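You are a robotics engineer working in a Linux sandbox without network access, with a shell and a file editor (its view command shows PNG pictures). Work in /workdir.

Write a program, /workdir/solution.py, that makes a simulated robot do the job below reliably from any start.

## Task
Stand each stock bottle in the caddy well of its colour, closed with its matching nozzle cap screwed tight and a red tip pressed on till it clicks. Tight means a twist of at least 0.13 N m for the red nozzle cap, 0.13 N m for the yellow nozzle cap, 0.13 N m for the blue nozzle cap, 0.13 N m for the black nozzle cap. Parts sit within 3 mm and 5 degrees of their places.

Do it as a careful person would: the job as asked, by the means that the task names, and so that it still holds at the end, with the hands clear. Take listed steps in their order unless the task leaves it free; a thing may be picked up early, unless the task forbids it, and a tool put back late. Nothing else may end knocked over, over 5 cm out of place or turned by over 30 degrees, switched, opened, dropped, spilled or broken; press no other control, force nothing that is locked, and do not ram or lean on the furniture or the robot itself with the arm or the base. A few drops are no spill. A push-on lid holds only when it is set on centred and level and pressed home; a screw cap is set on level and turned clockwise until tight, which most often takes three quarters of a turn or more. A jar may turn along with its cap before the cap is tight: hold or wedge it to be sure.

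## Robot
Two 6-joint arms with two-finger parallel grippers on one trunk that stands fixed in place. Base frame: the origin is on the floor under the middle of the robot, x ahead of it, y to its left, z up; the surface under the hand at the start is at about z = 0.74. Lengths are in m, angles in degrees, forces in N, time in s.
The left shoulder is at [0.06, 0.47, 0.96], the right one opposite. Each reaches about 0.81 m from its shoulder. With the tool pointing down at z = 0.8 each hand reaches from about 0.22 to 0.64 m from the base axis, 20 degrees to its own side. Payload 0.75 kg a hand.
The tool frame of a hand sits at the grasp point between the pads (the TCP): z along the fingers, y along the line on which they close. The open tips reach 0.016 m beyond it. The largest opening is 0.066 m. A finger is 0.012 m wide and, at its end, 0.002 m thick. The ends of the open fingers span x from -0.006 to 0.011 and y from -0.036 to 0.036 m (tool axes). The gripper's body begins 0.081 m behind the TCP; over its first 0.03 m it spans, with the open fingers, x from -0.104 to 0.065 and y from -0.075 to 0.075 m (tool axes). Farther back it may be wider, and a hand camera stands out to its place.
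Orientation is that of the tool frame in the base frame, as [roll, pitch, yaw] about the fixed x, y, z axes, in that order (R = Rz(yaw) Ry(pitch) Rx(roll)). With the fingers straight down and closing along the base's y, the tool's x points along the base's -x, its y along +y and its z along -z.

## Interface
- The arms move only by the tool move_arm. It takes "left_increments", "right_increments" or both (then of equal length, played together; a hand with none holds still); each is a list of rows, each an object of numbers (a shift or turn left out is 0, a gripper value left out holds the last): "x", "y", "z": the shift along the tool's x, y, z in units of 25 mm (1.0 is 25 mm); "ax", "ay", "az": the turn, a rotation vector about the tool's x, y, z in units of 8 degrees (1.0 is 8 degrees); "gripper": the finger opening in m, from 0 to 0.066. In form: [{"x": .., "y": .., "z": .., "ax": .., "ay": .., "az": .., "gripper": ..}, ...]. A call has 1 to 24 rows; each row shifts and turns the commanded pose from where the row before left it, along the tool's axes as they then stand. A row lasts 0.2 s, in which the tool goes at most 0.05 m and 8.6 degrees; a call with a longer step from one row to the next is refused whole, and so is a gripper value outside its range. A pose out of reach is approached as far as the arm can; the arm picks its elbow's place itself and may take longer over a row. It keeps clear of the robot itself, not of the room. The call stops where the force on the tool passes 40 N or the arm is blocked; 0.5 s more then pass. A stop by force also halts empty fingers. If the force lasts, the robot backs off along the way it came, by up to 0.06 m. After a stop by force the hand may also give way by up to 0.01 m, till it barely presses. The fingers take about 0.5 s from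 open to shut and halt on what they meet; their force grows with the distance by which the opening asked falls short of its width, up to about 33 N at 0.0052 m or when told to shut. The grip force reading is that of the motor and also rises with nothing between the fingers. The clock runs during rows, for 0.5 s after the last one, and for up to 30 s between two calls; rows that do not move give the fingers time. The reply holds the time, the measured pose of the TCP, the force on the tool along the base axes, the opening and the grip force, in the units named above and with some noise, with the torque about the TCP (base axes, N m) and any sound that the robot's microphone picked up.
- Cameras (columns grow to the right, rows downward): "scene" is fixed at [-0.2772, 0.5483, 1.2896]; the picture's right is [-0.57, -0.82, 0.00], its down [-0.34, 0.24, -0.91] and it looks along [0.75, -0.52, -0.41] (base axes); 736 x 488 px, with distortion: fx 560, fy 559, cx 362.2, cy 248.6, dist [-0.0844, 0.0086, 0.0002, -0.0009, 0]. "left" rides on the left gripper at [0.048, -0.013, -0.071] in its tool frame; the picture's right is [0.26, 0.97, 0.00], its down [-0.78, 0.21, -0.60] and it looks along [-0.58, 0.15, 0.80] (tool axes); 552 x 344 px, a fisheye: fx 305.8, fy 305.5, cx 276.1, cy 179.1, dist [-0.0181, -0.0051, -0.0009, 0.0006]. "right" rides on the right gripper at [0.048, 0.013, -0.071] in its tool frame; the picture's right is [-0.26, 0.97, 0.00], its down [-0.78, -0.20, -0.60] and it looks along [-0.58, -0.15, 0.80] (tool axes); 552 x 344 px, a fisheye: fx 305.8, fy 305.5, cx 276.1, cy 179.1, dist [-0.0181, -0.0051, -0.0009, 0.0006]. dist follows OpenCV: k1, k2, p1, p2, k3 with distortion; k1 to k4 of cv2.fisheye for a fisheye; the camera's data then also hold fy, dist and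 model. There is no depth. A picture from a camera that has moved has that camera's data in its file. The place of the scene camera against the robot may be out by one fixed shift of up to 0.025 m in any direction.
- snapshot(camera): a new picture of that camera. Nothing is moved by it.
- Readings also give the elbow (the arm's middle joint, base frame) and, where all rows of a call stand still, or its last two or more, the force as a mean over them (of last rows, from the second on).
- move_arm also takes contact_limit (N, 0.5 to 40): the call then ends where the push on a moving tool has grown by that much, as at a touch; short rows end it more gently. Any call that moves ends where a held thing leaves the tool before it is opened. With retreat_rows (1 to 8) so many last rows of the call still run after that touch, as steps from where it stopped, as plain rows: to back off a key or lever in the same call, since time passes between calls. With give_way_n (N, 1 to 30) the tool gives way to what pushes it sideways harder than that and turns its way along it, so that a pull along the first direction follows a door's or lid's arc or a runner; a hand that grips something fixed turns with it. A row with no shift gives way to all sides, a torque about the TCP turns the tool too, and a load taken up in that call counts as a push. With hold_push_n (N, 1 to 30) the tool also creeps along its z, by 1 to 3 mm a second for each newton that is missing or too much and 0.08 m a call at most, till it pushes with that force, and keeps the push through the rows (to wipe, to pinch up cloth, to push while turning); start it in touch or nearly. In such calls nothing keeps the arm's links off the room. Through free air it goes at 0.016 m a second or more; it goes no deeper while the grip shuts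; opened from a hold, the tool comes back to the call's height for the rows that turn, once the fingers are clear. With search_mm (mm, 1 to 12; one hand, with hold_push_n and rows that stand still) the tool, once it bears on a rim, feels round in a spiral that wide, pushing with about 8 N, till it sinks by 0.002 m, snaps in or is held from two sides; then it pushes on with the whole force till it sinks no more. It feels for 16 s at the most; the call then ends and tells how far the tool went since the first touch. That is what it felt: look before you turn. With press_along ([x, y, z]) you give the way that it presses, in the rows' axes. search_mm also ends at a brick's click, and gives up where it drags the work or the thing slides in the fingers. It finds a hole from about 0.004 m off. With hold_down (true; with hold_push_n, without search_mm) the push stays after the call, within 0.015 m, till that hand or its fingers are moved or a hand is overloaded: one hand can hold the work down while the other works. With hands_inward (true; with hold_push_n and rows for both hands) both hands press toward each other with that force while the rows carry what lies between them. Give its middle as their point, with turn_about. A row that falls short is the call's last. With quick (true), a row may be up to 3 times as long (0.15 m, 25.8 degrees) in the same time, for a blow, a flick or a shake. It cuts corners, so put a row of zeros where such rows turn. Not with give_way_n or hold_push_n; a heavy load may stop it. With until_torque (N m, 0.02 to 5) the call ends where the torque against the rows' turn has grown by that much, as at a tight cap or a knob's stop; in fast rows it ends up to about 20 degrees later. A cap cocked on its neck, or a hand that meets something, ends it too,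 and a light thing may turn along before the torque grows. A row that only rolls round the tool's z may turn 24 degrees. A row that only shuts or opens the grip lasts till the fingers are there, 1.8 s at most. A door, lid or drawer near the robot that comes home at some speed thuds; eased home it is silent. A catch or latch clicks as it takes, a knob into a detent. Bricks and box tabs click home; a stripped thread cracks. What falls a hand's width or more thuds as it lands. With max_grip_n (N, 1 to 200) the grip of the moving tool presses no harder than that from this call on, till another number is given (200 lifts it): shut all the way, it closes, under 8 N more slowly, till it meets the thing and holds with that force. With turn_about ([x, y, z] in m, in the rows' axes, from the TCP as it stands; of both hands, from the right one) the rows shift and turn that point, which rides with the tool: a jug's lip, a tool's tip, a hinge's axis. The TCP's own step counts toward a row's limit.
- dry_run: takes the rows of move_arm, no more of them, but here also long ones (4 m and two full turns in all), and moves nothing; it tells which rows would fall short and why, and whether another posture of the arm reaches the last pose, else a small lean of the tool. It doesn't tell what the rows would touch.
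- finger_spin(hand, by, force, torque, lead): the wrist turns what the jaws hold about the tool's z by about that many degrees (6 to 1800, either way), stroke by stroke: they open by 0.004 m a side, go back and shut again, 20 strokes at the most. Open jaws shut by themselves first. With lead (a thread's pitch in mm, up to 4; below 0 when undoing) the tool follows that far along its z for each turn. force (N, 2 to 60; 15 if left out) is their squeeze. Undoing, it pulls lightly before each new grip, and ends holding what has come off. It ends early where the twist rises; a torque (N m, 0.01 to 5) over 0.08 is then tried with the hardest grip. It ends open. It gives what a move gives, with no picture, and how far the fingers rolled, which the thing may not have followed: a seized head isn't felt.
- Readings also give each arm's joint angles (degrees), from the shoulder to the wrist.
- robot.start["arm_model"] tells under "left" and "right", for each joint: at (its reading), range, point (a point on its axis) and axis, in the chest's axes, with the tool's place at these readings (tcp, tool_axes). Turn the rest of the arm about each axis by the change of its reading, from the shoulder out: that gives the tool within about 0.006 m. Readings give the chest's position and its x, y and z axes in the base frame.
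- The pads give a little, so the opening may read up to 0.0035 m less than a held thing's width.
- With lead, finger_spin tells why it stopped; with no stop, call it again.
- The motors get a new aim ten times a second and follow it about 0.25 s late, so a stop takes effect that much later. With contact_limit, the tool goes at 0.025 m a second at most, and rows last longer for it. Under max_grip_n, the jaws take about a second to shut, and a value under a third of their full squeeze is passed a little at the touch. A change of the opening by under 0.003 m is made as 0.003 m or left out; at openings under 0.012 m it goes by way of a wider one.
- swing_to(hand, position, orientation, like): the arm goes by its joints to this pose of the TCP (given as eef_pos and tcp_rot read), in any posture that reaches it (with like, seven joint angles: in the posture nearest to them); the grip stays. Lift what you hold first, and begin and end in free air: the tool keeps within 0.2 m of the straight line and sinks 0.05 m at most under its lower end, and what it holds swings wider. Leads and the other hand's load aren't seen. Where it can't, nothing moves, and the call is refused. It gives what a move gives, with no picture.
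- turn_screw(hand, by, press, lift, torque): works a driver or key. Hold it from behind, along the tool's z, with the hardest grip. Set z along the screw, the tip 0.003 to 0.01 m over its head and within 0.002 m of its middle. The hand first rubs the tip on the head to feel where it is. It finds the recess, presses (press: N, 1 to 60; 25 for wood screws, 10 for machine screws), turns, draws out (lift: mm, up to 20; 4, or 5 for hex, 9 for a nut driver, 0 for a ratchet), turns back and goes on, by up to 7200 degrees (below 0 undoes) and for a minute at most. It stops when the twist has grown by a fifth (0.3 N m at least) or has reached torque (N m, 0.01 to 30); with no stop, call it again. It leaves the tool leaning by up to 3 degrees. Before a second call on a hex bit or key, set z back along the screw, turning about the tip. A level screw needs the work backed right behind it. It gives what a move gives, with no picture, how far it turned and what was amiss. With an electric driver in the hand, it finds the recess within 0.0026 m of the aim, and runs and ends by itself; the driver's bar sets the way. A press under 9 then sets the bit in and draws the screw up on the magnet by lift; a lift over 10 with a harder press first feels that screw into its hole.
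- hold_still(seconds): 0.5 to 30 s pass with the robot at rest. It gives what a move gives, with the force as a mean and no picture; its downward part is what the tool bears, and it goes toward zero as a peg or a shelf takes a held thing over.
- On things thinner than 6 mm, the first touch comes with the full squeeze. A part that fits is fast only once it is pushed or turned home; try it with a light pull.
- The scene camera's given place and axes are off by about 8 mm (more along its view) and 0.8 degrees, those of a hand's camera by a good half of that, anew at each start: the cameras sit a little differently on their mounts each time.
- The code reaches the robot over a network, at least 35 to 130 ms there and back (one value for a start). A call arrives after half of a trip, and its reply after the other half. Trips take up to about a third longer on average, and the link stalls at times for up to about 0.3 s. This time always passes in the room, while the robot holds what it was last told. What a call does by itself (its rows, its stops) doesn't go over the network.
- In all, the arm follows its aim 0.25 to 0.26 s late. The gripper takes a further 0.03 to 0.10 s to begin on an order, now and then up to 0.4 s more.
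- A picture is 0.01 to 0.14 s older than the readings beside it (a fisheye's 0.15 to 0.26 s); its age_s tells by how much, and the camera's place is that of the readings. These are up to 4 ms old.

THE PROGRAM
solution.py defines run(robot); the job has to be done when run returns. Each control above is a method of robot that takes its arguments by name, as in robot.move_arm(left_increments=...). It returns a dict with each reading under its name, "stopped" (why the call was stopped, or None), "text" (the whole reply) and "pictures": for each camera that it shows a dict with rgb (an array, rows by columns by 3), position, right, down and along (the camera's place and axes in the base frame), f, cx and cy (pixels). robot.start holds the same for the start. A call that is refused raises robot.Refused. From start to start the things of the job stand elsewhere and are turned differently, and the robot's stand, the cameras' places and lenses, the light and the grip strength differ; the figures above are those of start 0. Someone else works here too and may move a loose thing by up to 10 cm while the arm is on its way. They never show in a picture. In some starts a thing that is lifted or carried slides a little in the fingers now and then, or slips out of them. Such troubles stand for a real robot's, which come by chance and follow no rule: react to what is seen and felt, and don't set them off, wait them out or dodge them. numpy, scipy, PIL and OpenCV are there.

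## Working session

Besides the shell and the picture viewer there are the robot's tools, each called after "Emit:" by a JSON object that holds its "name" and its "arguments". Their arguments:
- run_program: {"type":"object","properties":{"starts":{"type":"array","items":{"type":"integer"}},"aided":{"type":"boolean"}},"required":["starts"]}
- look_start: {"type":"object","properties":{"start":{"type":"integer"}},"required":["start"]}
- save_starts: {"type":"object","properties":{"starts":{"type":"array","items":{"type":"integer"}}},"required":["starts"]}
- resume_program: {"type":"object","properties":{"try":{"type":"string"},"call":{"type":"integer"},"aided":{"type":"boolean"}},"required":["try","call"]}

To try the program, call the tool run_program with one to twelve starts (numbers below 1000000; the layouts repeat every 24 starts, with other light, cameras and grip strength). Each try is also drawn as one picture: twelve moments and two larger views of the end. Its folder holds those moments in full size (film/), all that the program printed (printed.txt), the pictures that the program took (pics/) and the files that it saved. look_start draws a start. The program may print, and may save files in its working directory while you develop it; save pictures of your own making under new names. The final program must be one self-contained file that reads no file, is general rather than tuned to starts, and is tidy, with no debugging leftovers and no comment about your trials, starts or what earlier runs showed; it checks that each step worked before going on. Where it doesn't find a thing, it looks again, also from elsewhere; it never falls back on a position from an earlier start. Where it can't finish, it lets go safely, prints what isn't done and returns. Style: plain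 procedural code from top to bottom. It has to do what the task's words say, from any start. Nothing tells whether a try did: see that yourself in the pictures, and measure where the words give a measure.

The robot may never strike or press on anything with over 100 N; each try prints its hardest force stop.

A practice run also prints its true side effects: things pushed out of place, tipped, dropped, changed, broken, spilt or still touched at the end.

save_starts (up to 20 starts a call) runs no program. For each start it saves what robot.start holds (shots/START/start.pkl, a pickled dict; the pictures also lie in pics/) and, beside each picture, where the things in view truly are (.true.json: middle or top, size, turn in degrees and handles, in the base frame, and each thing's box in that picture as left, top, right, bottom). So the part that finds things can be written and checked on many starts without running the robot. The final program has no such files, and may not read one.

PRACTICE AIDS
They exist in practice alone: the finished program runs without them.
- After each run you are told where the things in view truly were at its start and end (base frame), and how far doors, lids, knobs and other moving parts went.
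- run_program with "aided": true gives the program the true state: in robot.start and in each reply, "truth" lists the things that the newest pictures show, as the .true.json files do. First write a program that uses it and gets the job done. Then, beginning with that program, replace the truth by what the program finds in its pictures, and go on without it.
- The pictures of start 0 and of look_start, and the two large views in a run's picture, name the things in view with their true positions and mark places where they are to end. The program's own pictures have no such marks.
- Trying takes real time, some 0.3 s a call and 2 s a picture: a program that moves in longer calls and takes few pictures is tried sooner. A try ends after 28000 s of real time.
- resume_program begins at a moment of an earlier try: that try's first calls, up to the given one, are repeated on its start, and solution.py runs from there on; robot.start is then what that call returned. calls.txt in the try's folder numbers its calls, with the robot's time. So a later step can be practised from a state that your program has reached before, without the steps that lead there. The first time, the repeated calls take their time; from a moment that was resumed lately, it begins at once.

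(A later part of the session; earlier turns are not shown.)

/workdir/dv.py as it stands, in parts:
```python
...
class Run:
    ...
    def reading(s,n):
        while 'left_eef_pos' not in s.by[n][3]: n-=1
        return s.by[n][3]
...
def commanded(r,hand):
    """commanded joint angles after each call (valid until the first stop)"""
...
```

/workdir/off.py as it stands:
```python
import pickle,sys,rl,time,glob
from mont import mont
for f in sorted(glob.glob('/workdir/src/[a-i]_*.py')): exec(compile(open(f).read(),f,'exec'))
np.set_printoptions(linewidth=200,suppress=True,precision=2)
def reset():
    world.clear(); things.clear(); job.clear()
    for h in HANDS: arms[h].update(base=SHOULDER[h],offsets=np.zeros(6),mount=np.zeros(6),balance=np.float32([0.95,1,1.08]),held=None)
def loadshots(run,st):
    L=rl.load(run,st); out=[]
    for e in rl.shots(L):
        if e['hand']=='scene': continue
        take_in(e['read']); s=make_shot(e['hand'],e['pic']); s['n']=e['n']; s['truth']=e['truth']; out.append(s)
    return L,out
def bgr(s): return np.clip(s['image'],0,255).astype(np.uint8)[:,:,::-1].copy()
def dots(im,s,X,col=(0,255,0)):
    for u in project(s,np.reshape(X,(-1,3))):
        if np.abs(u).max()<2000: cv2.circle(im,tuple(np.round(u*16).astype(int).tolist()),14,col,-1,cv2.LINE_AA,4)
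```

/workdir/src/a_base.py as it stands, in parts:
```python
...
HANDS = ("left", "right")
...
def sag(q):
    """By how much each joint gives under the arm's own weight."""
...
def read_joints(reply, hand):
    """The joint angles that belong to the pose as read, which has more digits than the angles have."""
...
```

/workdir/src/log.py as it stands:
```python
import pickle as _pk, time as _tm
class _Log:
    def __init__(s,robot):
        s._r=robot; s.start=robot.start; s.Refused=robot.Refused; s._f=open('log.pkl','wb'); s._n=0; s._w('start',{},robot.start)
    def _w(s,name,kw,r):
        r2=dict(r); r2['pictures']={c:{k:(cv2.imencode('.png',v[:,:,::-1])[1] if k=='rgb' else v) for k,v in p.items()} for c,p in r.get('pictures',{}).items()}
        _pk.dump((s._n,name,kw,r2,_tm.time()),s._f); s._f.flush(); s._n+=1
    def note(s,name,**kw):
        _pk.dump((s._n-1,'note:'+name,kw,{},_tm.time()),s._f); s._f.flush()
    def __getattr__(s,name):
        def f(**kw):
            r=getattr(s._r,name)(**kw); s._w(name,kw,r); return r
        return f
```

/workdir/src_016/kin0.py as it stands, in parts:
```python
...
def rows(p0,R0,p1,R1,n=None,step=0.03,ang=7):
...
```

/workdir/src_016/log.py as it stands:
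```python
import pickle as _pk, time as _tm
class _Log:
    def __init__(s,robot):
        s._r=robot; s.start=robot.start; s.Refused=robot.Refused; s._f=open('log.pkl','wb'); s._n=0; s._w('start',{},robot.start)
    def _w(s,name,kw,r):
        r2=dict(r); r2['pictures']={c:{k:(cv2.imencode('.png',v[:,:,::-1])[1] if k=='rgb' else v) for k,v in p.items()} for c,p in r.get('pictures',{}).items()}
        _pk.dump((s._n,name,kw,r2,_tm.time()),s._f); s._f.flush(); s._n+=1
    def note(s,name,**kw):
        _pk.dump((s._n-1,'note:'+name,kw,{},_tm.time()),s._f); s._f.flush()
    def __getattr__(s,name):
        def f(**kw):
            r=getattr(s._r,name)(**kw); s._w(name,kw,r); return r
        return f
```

```bash
cd /workdir; cat t22.py; cat > t26.py <<'EOF'
from dv import *
D=[]
for run,st in ((17,97),(17,108),(17,101),(17,116),(16,96),(16,98),(16,111)):
    r=Run(run,st)
    for hi,h in enumerate(HANDS):
        C=commanded(r,h); ns=sorted(C); stopped=False
        for a,b in zip(ns,ns[1:]):
            e=r.by[b]; rows=e[2][h+'_increments']
            if 'gripper' in rows[0] or e[3]['stopped'] or r.by[a][3]['stopped']: continue
            S=[s for s in r.states if s[0]<b][-1]; A=pickle.loads(S[2]['state'])[2][h]
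            before=read_joints(r.reading(b-1),h); q=C[b][1]
            nxt=r.by.get(b+1); later=read_joints(nxt[3],h) if nxt and nxt[1]=='hold_still' else q*np.nan
            D.append(dict(run=run,st=st,h=hi,n=b,rows=len(rows),aim0=C[a][0],aim=C[b][0],q0=before,q=q,later=later,sag=sag(q+A['offsets']),F=np.array(e[3][h+'_contact_force']),fn=S[2]['fn'],w=e[3][h+'_opening'],seq=b-a))
pickle.dump(D,open('/tmp/fr.pkl','wb')); print(len(D))
EOF
./py t26.py
```

```text
from dv import *
from scipy.optimize import least_squares
def data(r,hand):
    T=(np.zeros(3),np.eye(3)); out=[]; prev=read_joints(r.by[0][3],hand); prevT=T
    for n in sorted(r.by):
        e=r.by[n]; rows=e[2].get(hand+'_increments')
        if not rows: continue
        if e[3]['stopped']: break
        Ts=[T]
        for w in rows:
            T=T[0]+T[1]@np.array([w.get(k,0) for k in 'xyz'])*.025, T[1]@turn(np.array([w.get(k,0) for k in('ax','ay','az')])*8*DEG); Ts.append(T)
        rd=read_joints(e[3],hand)
        out.append(dict(n=n,T=T,Ts=Ts,q=rd,dq=rd-prev,w=e[3][hand+'_opening'],rows=len(rows),F=e[3][hand+'_contact_force'])); prev=rd
    return out
def cmd(x,p0,R0,T,q,hand):
    R=R0@turn(x[3:]); return inverse(SHOULDER[hand],p0+x[:3]+R@T[0],R@T[1],q)
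if __name__=='__main__':
    A=[]
    for st in (96,98,111):
      r=Run(16,st)
      for hand in HANDS:
        D=data(r,hand); p0,R0=read_pose(r.by[0][3],hand)
        touch=set()
        D=[d for d in D if (d['w']>.052 or d['w']>.014 and d['w']<.03) and d['rows']>1]
        def res(x): return np.nan_to_num(np.concatenate([(cmd(x,p0,R0,d['T'],d['q'],hand)+sag(d['q'])-d['q'])/(STICTION+.2*DEG) for d in D[:60]]))
        x=least_squares(res,np.zeros(6),loss='soft_l1').x; print(st,hand,len(D),x[:3]*1000,x[3:]/DEG)
        for d in D:
            c=[cmd(x,p0,R0,T,d['q'],hand) for T in d['Ts'][-4:]]
            A.append(np.array([c[-1]-d['q'],sag(d['q']),d['dq'],c[-1]-c[0],d['q'],0*d['q']+d['n']*DEG]).T/DEG)
    pickle.dump(np.array(A),open('/tmp/lag.pkl','wb'))
3736
```

```bash
cd /workdir; ls; wc -l src/*.py; cat mk.sh
```

```text
ana1.py
ana2.py
cal1.py
cal2.py
cal3.py
cam0.py
carve.py
dev.py
dv.py
ed.py
exp
fing.py
fit1.py
lg.py
mk.sh
mont.py
moved.py
off.py
pics
py
rl.py
runs
sh.py
shots
solution.py
src
src_016
start0
study1.pkl
study1.py
study2.py
t1.py
t10.py
t11.py
t12.py
t13.py
t14.py
t15.py
t16.py
t17.py
t18.py
t2.py
t20.py
t21.py
t22.py
t23.py
t24.py
t25.py
t26.py
t3.py
t4.py
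t5.py
t6.py
t7.py
t8.py
t9.py
tipt.py
truth.py
v
   191 src/a_base.py
   193 src/b_motion.py
   169 src/c_camera.py
   207 src/d_calib.py
   229 src/e_things.py
   241 src/f_plan.py
   235 src/g_look.py
   166 src/h_handle.py
   350 src/i_job.py
    44 src/kin0.py
    13 src/log.py
   160 src/old_a_base.py
  2198 total
#!/bin/bash
# ./mk.sh [extra files]: development build
cd /workdir; cat src/[a-i]_*.py src/log.py exp/dbg.py "$@" > solution.py; python3 -c "import ast;ast.parse(open('solution.py').read())"
```

```bash
cd /workdir; cat src/a_base.py src/b_motion.py
```

```text
import itertools

import cv2
import numpy as np
from scipy import ndimage
from scipy.spatial.transform import Rotation

DEG = np.pi / 180
EX, EY, EZ = np.eye(3)
HANDS = ("left", "right")
COLOURS = ("red", "yellow", "blue", "black")

# The arms: shoulder, upper arm, forearm, wrist to TCP.
SHOULDER = {"left": np.array([0.06, 0.47, 0.96]), "right": np.array([0.06, -0.47, 0.96])}
UPPER_ARM = np.array([0.05955, 0.0, 0.3])
FOREARM = 0.3
HAND_LENGTH = 0.1997
JOINT_LOW = np.array([-120, -100, 22, -170, -101, -170]) * DEG
JOINT_HIGH = np.array([120, 67, 160, 170, 122, 170]) * DEG
COMPLIANCE = np.array([1.33, 0.216, 0.252, 5.5, 1.55, 5.5]) * DEG
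DROOP = np.array([0.0, 0.163, 0.165, 1.4, 0.65, 1.4]) * DEG
STICTION = np.array([0.26, 0.1, 0.22, 0.07, 0.1, 0.28]) * DEG
STICTION_PER_SAG = np.array([0.0, 0.57, 0.5, 0.34, 0.17, 0.0])
OPEN = 0.066
# How far off the six joint readings, the shoulder's place and the shift and turn of the camera's mount may be.
ERROR_SPREAD = np.r_[np.array([0.8, 0.5, 0.5, 2.5, 1.5, 2.5]) * DEG, [0.002] * 3, 0.003, 0.003, 0.005, [0.4 * DEG] * 3]

# Cross sections of a finger: along the tool's x, outward from the gap, along the tool's z.
FINGER_END = np.array([[8.3, 0, 15.7], [8.3, 1.65, 15.7], [-1.6, 1.65, 15.7], [-1.6, 0, 15.7]]) / 1000
FINGER_ROOT = np.array([[22, 5.5, -40], [19.2, 26.7, -40], [-12.5, 26.7, -40], [-21.5, 5.5, -40]]) / 1000
FINGER_HEEL = np.array([[33, 6, -52], [31, 42, -52], [-26, 42, -80], [-30, 6, -70], [30, 42, -68]]) / 1000

TABLE_Z = 0.74
BOARD_HALF = np.array([0.32, 0.1])
BOARD_Z = 0.749
CADDY_HALF = np.array([0.152, 0.044])
CADDY_HEIGHT = 0.048
WELL_RADIUS = 0.0265
WELL_DEPTH = 0.04
WELLS = np.array([[k * 0.075, 0.008, 0.0] for k in (-1.5, -0.5, 0.5, 1.5)])
MARK_OFFSET = np.array([0.0, -0.04, 0.0])

# The parts are solids of revolution: height and radius along the outline, and the height of the coloured part.
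PROFILE = {"bottle": np.array([[0, 0], [0, 22], [3.5, 25.2], [118, 25.3], [140, 25.3], [145.5, 21.5], [149, 15.4], [162, 15], [162, 0]]) / 1000,
           "cap": np.array([[0, 0], [0, 18.2], [1, 19.1], [13, 19.1], [15, 16.6], [15, 6.3], [20, 6], [20, 3.8], [33.5, 2], [33.5, 0]]) / 1000,
           "tip": np.array([[0, 0], [0, 7], [1, 7], [2.5, 6.1], [16.5, 5.7], [19, 4.2], [20, 2.5], [20, 0]]) / 1000}
RADIUS = {"bottle": 0.0254, "cap": 0.0188, "tip": 0.0062}
BODY = {"bottle": 0.118, "cap": 0.015, "tip": 0.02}
# Heights on a bottle: of its cap when set on and when tight, and of the tip over the cap's lower edge.
CAP_SET, CAP_TIGHT, TIP_HOME = 0.1565, 0.152, 0.02
PITCH = 0.0037


# ---------------------------------------------------------------- geometry

def unit(v):
    v = np.asarray(v, float)
    return v / (np.linalg.norm(v, axis=-1, keepdims=True) + 1e-12)


def norm(v):
    return np.linalg.norm(v, axis=-1)


def wrap(a):
    return (a + np.pi) % (2 * np.pi) - np.pi


def turn(vector):
    return Rotation.from_rotvec(vector).as_matrix()


def turn_vector(R):
    return Rotation.from_matrix(R).as_rotvec()


def about(axis, angle):
    """Rotation matrices about axis 0, 1 or 2, for one angle or an array of them."""
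    angle = np.asarray(angle, float)
    i, j = (axis + 1) % 3, (axis + 2) % 3
    R = np.zeros(angle.shape + (3, 3))
    R[..., axis, axis] = 1
    R[..., i, i] = R[..., j, j] = np.cos(angle)
    R[..., j, i] = np.sin(angle)
    R[..., i, j] = -R[..., j, i]
    return R


def turn_onto(a, b):
    """The least rotation that takes direction a to direction b."""
    axis = np.cross(a, b)
    if norm(axis) < 1e-9:
        axis = np.cross(a, EX if abs(a[0]) < 0.9 else EY) * 1e-9
    return turn(unit(axis * 1e6) * np.arctan2(norm(axis), np.dot(a, b)))


def angle_between(a, b):
    return np.arccos(np.clip(np.sum(unit(a) * unit(b), -1), -1, 1))


def tool_axes(heading, lean, spin):
    """Tool pointing down, then leant towards the heading and spun about itself (degrees)."""
    return about(2, np.multiply(heading, DEG)) @ about(1, np.pi - np.multiply(lean, DEG)) @ about(2, np.multiply(spin, DEG))


# ---------------------------------------------------------------- kinematics

def chain(base, q):
    """Elbow, wrist, TCP, tool axes and the six joint axes for joint angles q (any leading shape)."""
    q = np.asarray(q, float)
    waist = about(2, q[..., 0])
    upper = waist @ about(1, q[..., 1])
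    fore = upper @ about(1, q[..., 2])
    rolled = fore @ about(2, q[..., 3])
    R = rolled @ about(1, q[..., 4]) @ about(2, q[..., 5])
    elbow = base + upper @ UPPER_ARM
    wrist = elbow + fore[..., 2] * FOREARM
    axes = np.stack([waist[..., 2], waist[..., 1], waist[..., 1], fore[..., 2], rolled[..., 1], R[..., 2]], -2)
    return elbow, wrist, wrist + R[..., 2] * HAND_LENGTH, R, axes


def forward(base, q):
    return chain(base, q)[2:4]


def inverse(base, p, R, near=None):
    """Joint angles for a tool pose, NaN out of reach; the wrist posture nearest to near, else the plain one."""
    w = p - R[..., 2] * HAND_LENGTH - base
    length, offset = norm(UPPER_ARM), np.arctan2(UPPER_ARM[0], UPPER_ARM[2])
    c = (norm(w) ** 2 - length ** 2 - FOREARM ** 2) / (2 * length * FOREARM)
    bend = np.arccos(np.where(np.abs(c) < 1, c, np.nan))
    rise = np.arctan2(norm(w[..., :2]), w[..., 2]) - np.arctan2(FOREARM * np.sin(bend), length + FOREARM * np.cos(bend))
    waist = np.arctan2(w[..., 1], w[..., 0])
    M = np.swapaxes(about(2, waist) @ about(1, rise + bend), -1, -2) @ R
    roll = np.arctan2(M[..., 1, 2], M[..., 0, 2])
    pitch = np.arccos(np.clip(M[..., 2, 2], -1, 1))
    total = np.arctan2(M[..., 1, 0] - M[..., 0, 1], M[..., 0, 0] + M[..., 1, 1])
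    a = np.stack([waist, rise - offset, bend + offset, roll, pitch, wrap(total - roll)], -1)
    b = np.stack([waist, rise - offset, bend + offset, wrap(roll + np.pi), -pitch, wrap(total - roll + np.pi)], -1)
    if near is None:
        first = np.abs(a[..., 3]) <= np.pi / 2
    else:
        first = np.abs(a - near).sum(-1) <= np.abs(b - near).sum(-1)
    return np.where(first[..., None], a, b)


def joint_twists(base, q, origin):
    """How the point origin moves and turns with each joint: a 6 by 6 matrix, a column a joint."""
    elbow, wrist, _, _, axes = chain(base, q)
    points = np.array([base, base, elbow, wrist, wrist, wrist])
    return np.hstack([np.cross(axes, origin - points), axes]).T


def sag(q):
    """By how much each joint gives under the arm's own weight."""
    elbow, wrist, tcp, R, axes = chain(np.zeros(3), q)
    masses = [(1, 0.79, 0.68 * elbow), (2, 0.32, elbow + 0.35 * (wrist - elbow)),
              (3, 0.53, elbow + 0.87 * (wrist - elbow)), (5, 0.6, tcp + R @ [-0.008, 0, -0.11])]
    points = [np.zeros(3), np.zeros(3), elbow, wrist, wrist, wrist]
    return DROOP * [sum(axes[j] @ np.cross(at - points[j], -9.81 * kg * EZ) for last, kg, at in masses if j <= last)
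                         for j in range(6)]


def stiction(q):
    """By how much each joint trails its aim before it moves."""
    return STICTION + STICTION_PER_SAG * np.abs(sag(q))


def joint_signs(hand):
    return np.array([-1, 1, 1, -1, 1, -1] if hand == "left" else [1] * 6)


def read_pose(reply, hand):
    return np.array(reply[hand + "_eef_pos"], float), Rotation.from_euler("xyz", reply[hand + "_tcp_rot"], degrees=True).as_matrix()


def read_joints(reply, hand):
    """The joint angles that belong to the pose as read, which has more digits than the angles have."""
    coarse = np.array(reply[hand + "_joint angles"])[[0, 1, 3, 4, 5, 6]] * joint_signs(hand) * DEG
    p, R = read_pose(reply, hand)
    q = coarse.copy()
    for _ in range(2):
        at, axes = forward(SHOULDER[hand], q)
        J = joint_twists(SHOULDER[hand], q, at) * np.array([5, 5, 5, 1, 1, 1])[:, None]
        miss = np.r_[(p - at) * 5, turn_vector(R @ axes.T)]
        q += np.linalg.solve(J.T @ J + 0.02 * np.eye(6), J.T @ miss + 0.02 * (coarse - q))
    return q


def other_hand(hand):
    return HANDS[1 - HANDS.index(hand)]


# ---------------------------------------------------------------- moving

DEAD_ZONE = np.array([0.03, 0.03, 0.04, 0.12, 0.1, 0.3]) * DEG
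FINGER_BALLS = np.array([[-0.6, 0.8, 14.7, 1], [7.3, 0.8, 14.7, 1], [-0.8, 2.8, 8, 2.4], [7.5, 2.8, 8, 2.4], [-2.5, 5, 0, 3.8], [9, 5, 0, 3.8],
                         [-4, 7.5, -10, 5.5], [10.5, 7.5, -10, 5.5], [-6, 11, -22, 8], [12.5, 11, -22, 8],
                         [-8, 16, -38, 12], [15, 16, -38, 12], [-10, 22, -60, 18], [15, 22, -60, 18]]) / 1000
job = {}
world = {}
things = []
arms = {hand: dict(base=SHOULDER[hand], offsets=np.zeros(6), mount=np.zeros(6), balance=np.float32([0.95, 1, 1.08]),
                   slack=np.zeros(6), pressing=None, held=None, grip=None, lifted=False) for hand in HANDS}


def require(condition, complaint):
    if not condition:
        raise RuntimeError(complaint)


def name(thing):
    return thing["colour"] + " " + thing["kind"]


def family(thing):
    """A part and the parts that are fixed on it."""
    return [thing] + [part for rider, _ in thing["riders"] for part in family(rider)]


def other_things(*left_out):
    return [thing for thing in things if all(thing["number"] != entry["number"] for entry in left_out)]


def put(thing, p, axis):
    """Notes where a part is, and with it the parts that are fixed on it."""
    thing["p"], thing["axis"] = p, axis
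    for rider, height in thing["riders"]:
        put(rider, p + height * axis, axis)


def lose(thing, complaint):
    """Forgets where a part is, and breaks off the step."""
    things[:] = other_things(*family(thing))
    raise RuntimeError(f"the {name(thing)} {complaint}")


def take_in(reply):
    """Keeps the readings of a reply, moves held parts along with their hands, and notices when one has left them."""
    job["reply"] = reply
    job["heard"] = job.get("heard", "") + str(reply.get("heard", ""))
    for hand, arm in arms.items():
        arm["read"], arm["width"] = read_joints(reply, hand), reply[hand + "_opening"]
    for hand, arm in arms.items():
        thing, (p, R) = arm["held"], tool_pose(hand)
        if thing and arm["width"] < 1.2 * RADIUS[thing["kind"]] - 0.003:
            arm.update(held=None, lifted=False, pressing=None)
            lose(thing, "has slipped out of the fingers")
        if thing:
            put(thing, p + R @ arm["grip"][0], R @ arm["grip"][1])
    return reply


def wait(seconds):
    return take_in(job["robot"].hold_still(seconds=seconds))


def joints(hand):
    return arms[hand]["read"] + arms[hand]["offsets"]


def tool_pose(hand):
    return forward(arms[hand]["base"], joints(hand))


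def rows_through(poses):
    """The rows that lead from pose to pose; a step too long for one row is split."""
    rows = []
    for (p, R), (to, axes) in zip(poses, poses[1:]):
        spin = turn_vector(R.T @ axes)
        count = int(max(norm(to - p) / 0.048, norm(spin) / (8.4 * DEG))) + 1
        for k in range(count):
            shift = (to - p) @ R @ turn(spin * k / count)
            rows.append(dict(zip(("x", "y", "z", "ax", "ay", "az"), (np.r_[shift / 0.025, spin / (8 * DEG)] / count).tolist())))
    return rows


def send(hand, rows, **options):
    """Plays rows in calls of allowed length; ends at the first call that is stopped."""
    for first in range(0, len(rows), 24):
        reply = take_in(job["robot"].move_arm(**{hand + "_increments": rows[first:first + 24]}, **options))
        if reply["stopped"]:
            break
    return reply


def follow(hand, path, lead=1.0, touching=False, **options):
    """Runs through joint angles, a row each, aiming ahead by what the joints lose to weight and stiction.

    In free air the way starts from the readings; after a call that ends touching, from where that call aimed.
    """
    arm, start = arms[hand], joints(hand)
    require(np.isfinite(path).all(), f"the {hand} arm does not reach far enough")
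    last, slack = start if arm["pressing"] is None else arm["pressing"], arm["slack"]
    aims = [last - arm["offsets"] - sag(last) + slack]
    for q in path:
        moving = np.abs(q - last) > DEAD_ZONE
        slack = np.where(moving, np.sign(q - last) * stiction(q), slack)
        last = np.where(moving, q, last)
        aims.append(last - arm["offsets"] - sag(last) + arm["slack"] + lead * (slack - arm["slack"]))
    reply = send(hand, rows_through(list(zip(*forward(SHOULDER[hand], aims)))), **options)
    if reply["stopped"]:
        arm.update(pressing=None, slack=np.zeros(6))
    elif touching:
        arm.update(pressing=last, slack=slack)
    else:
        stuck = np.abs(joints(hand) - start) < 0.3 * np.abs(last - start)
        limit = stiction(last) * np.where(stuck, 0.8, 1)
        arm.update(pressing=None, slack=np.clip(aims[-1] + sag(last) - arm["read"], -limit, limit))
    return reply


def press(hand, steps, **options):
    """Runs through tool poses, each with a force that the soft joints are to exert there."""
    base, path, q = arms[hand]["base"], [], joints(hand)
    for p, R, force in steps:
        q = inverse(base, p, R, q)
        path.append(q + COMPLIANCE * (force @ joint_twists(base, q, p)[:3]))
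    return follow(hand, path, touching=True, **options)


def paced(hand, path, speed):
    """A dense joint path thinned to one point a row, gentle at both ends; speed 1 is near a row's limit."""
    require(np.isfinite(path).all(), f"the {hand} arm does not reach far enough")
    path = np.vstack([joints(hand), path])
    p, R = forward(arms[hand]["base"], path)
    spin = np.arccos(np.clip((np.einsum("nij,nij->n", R[1:], R[:-1]) - 1) / 2, -1, 1))
    steps = np.max([norm(np.diff(p, axis=0)) / 0.035, spin / (7 * DEG), np.abs(np.diff(path, axis=0)).max(1) / (12 * DEG)], 0)
    way = np.r_[0, np.cumsum(steps + 1e-9)]
    count = int(np.ceil(way[-1] / speed))
    shares = np.ones(count) if count < 3 else np.r_[0.4, np.ones(count), 0.6, 0.25]
    marks = np.cumsum(shares) / shares.sum() * way[-1]
    return np.stack([np.interp(marks, way, path[:, j]) for j in range(6)], 1)


def straight_path(hand, start, p, R, count=12):
    """Joint angles along the straight line from the joint angles start to a tool pose."""
    base = arms[hand]["base"]
    p0, R0 = forward(base, start)
    spin, path = turn_vector(R @ R0.T), [start]
    for share in np.arange(1, count + 1) / count:
        path.append(inverse(base, p0 + share * (p - p0), turn(share * spin) @ R0, path[-1]))
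    return np.array(path[1:])


def glide(hand, p, R, speed=0.5, **options):
    return follow(hand, paced(hand, straight_path(hand, joints(hand), p, R), speed), **options)


def settle(hand, p, R, within=0.0008, tries=3):
    """Corrects the tool's pose until the readings agree with it."""
    for _ in range(tries):
        at, axes = tool_pose(hand)
        if norm(at - p) < within and norm(turn_vector(axes @ R.T)) < within * 15:
            return True
        q = inverse(arms[hand]["base"], p, R, joints(hand))
        follow(hand, np.vstack([paced(hand, [q], 0.5), q]), lead=0.85)
    return norm(tool_pose(hand)[0] - p) < 2 * within


def set_fingers(hand, width, **options):
    return send(hand, [{"gripper": float(width)}], **options)


def hand_balls(width):
    """Balls that fill the hand, in the tool's frame: rows of centre and radius."""
    balls = [[0.049, y, -0.074, 0.017] for y in (-0.013, 0.013)] + [[0.04, 0, -0.092, 0.018]]
    balls += [[x, y, -0.092, 0.016] for x in (-0.016, 0.02) for y in (-0.06, -0.03, 0, 0.03, 0.06)]
    balls += [[-0.085, y, -0.12, 0.027] for y in (-0.008, 0.008)] + [[-0.05, 0, -0.125, 0.028]]
    balls += [[0, 0, -0.122, 0.034], [0, 0, -0.16, 0.034], [0, 0, -0.2, 0.036]]
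    for side in (1, -1):
        for x, out, z, radius in FINGER_BALLS:
            balls.append([x, side * (width / 2 + out), z, radius])
    return np.array(balls)


def arm_balls(hand, q, width):
    """Centres and radii of balls that fill hand, forearm and upper arm."""
    base = arms[hand]["base"]
    elbow, wrist, p, R, _ = chain(base, q)
    balls = hand_balls(width)
    limbs = [wrist + share * (elbow - wrist) for share in np.linspace(0.15, 1, 7)] + [base + share * (elbow - base) for share in (0.2, 0.4, 0.6, 0.8)]
    centres = np.concatenate([p[..., None, :] + balls[:, :3] @ np.swapaxes(R, -1, -2), np.stack(limbs, -2)], -2)
    return centres, np.r_[balls[:, 3], [0.036] * 6, [0.05] * 5]
```

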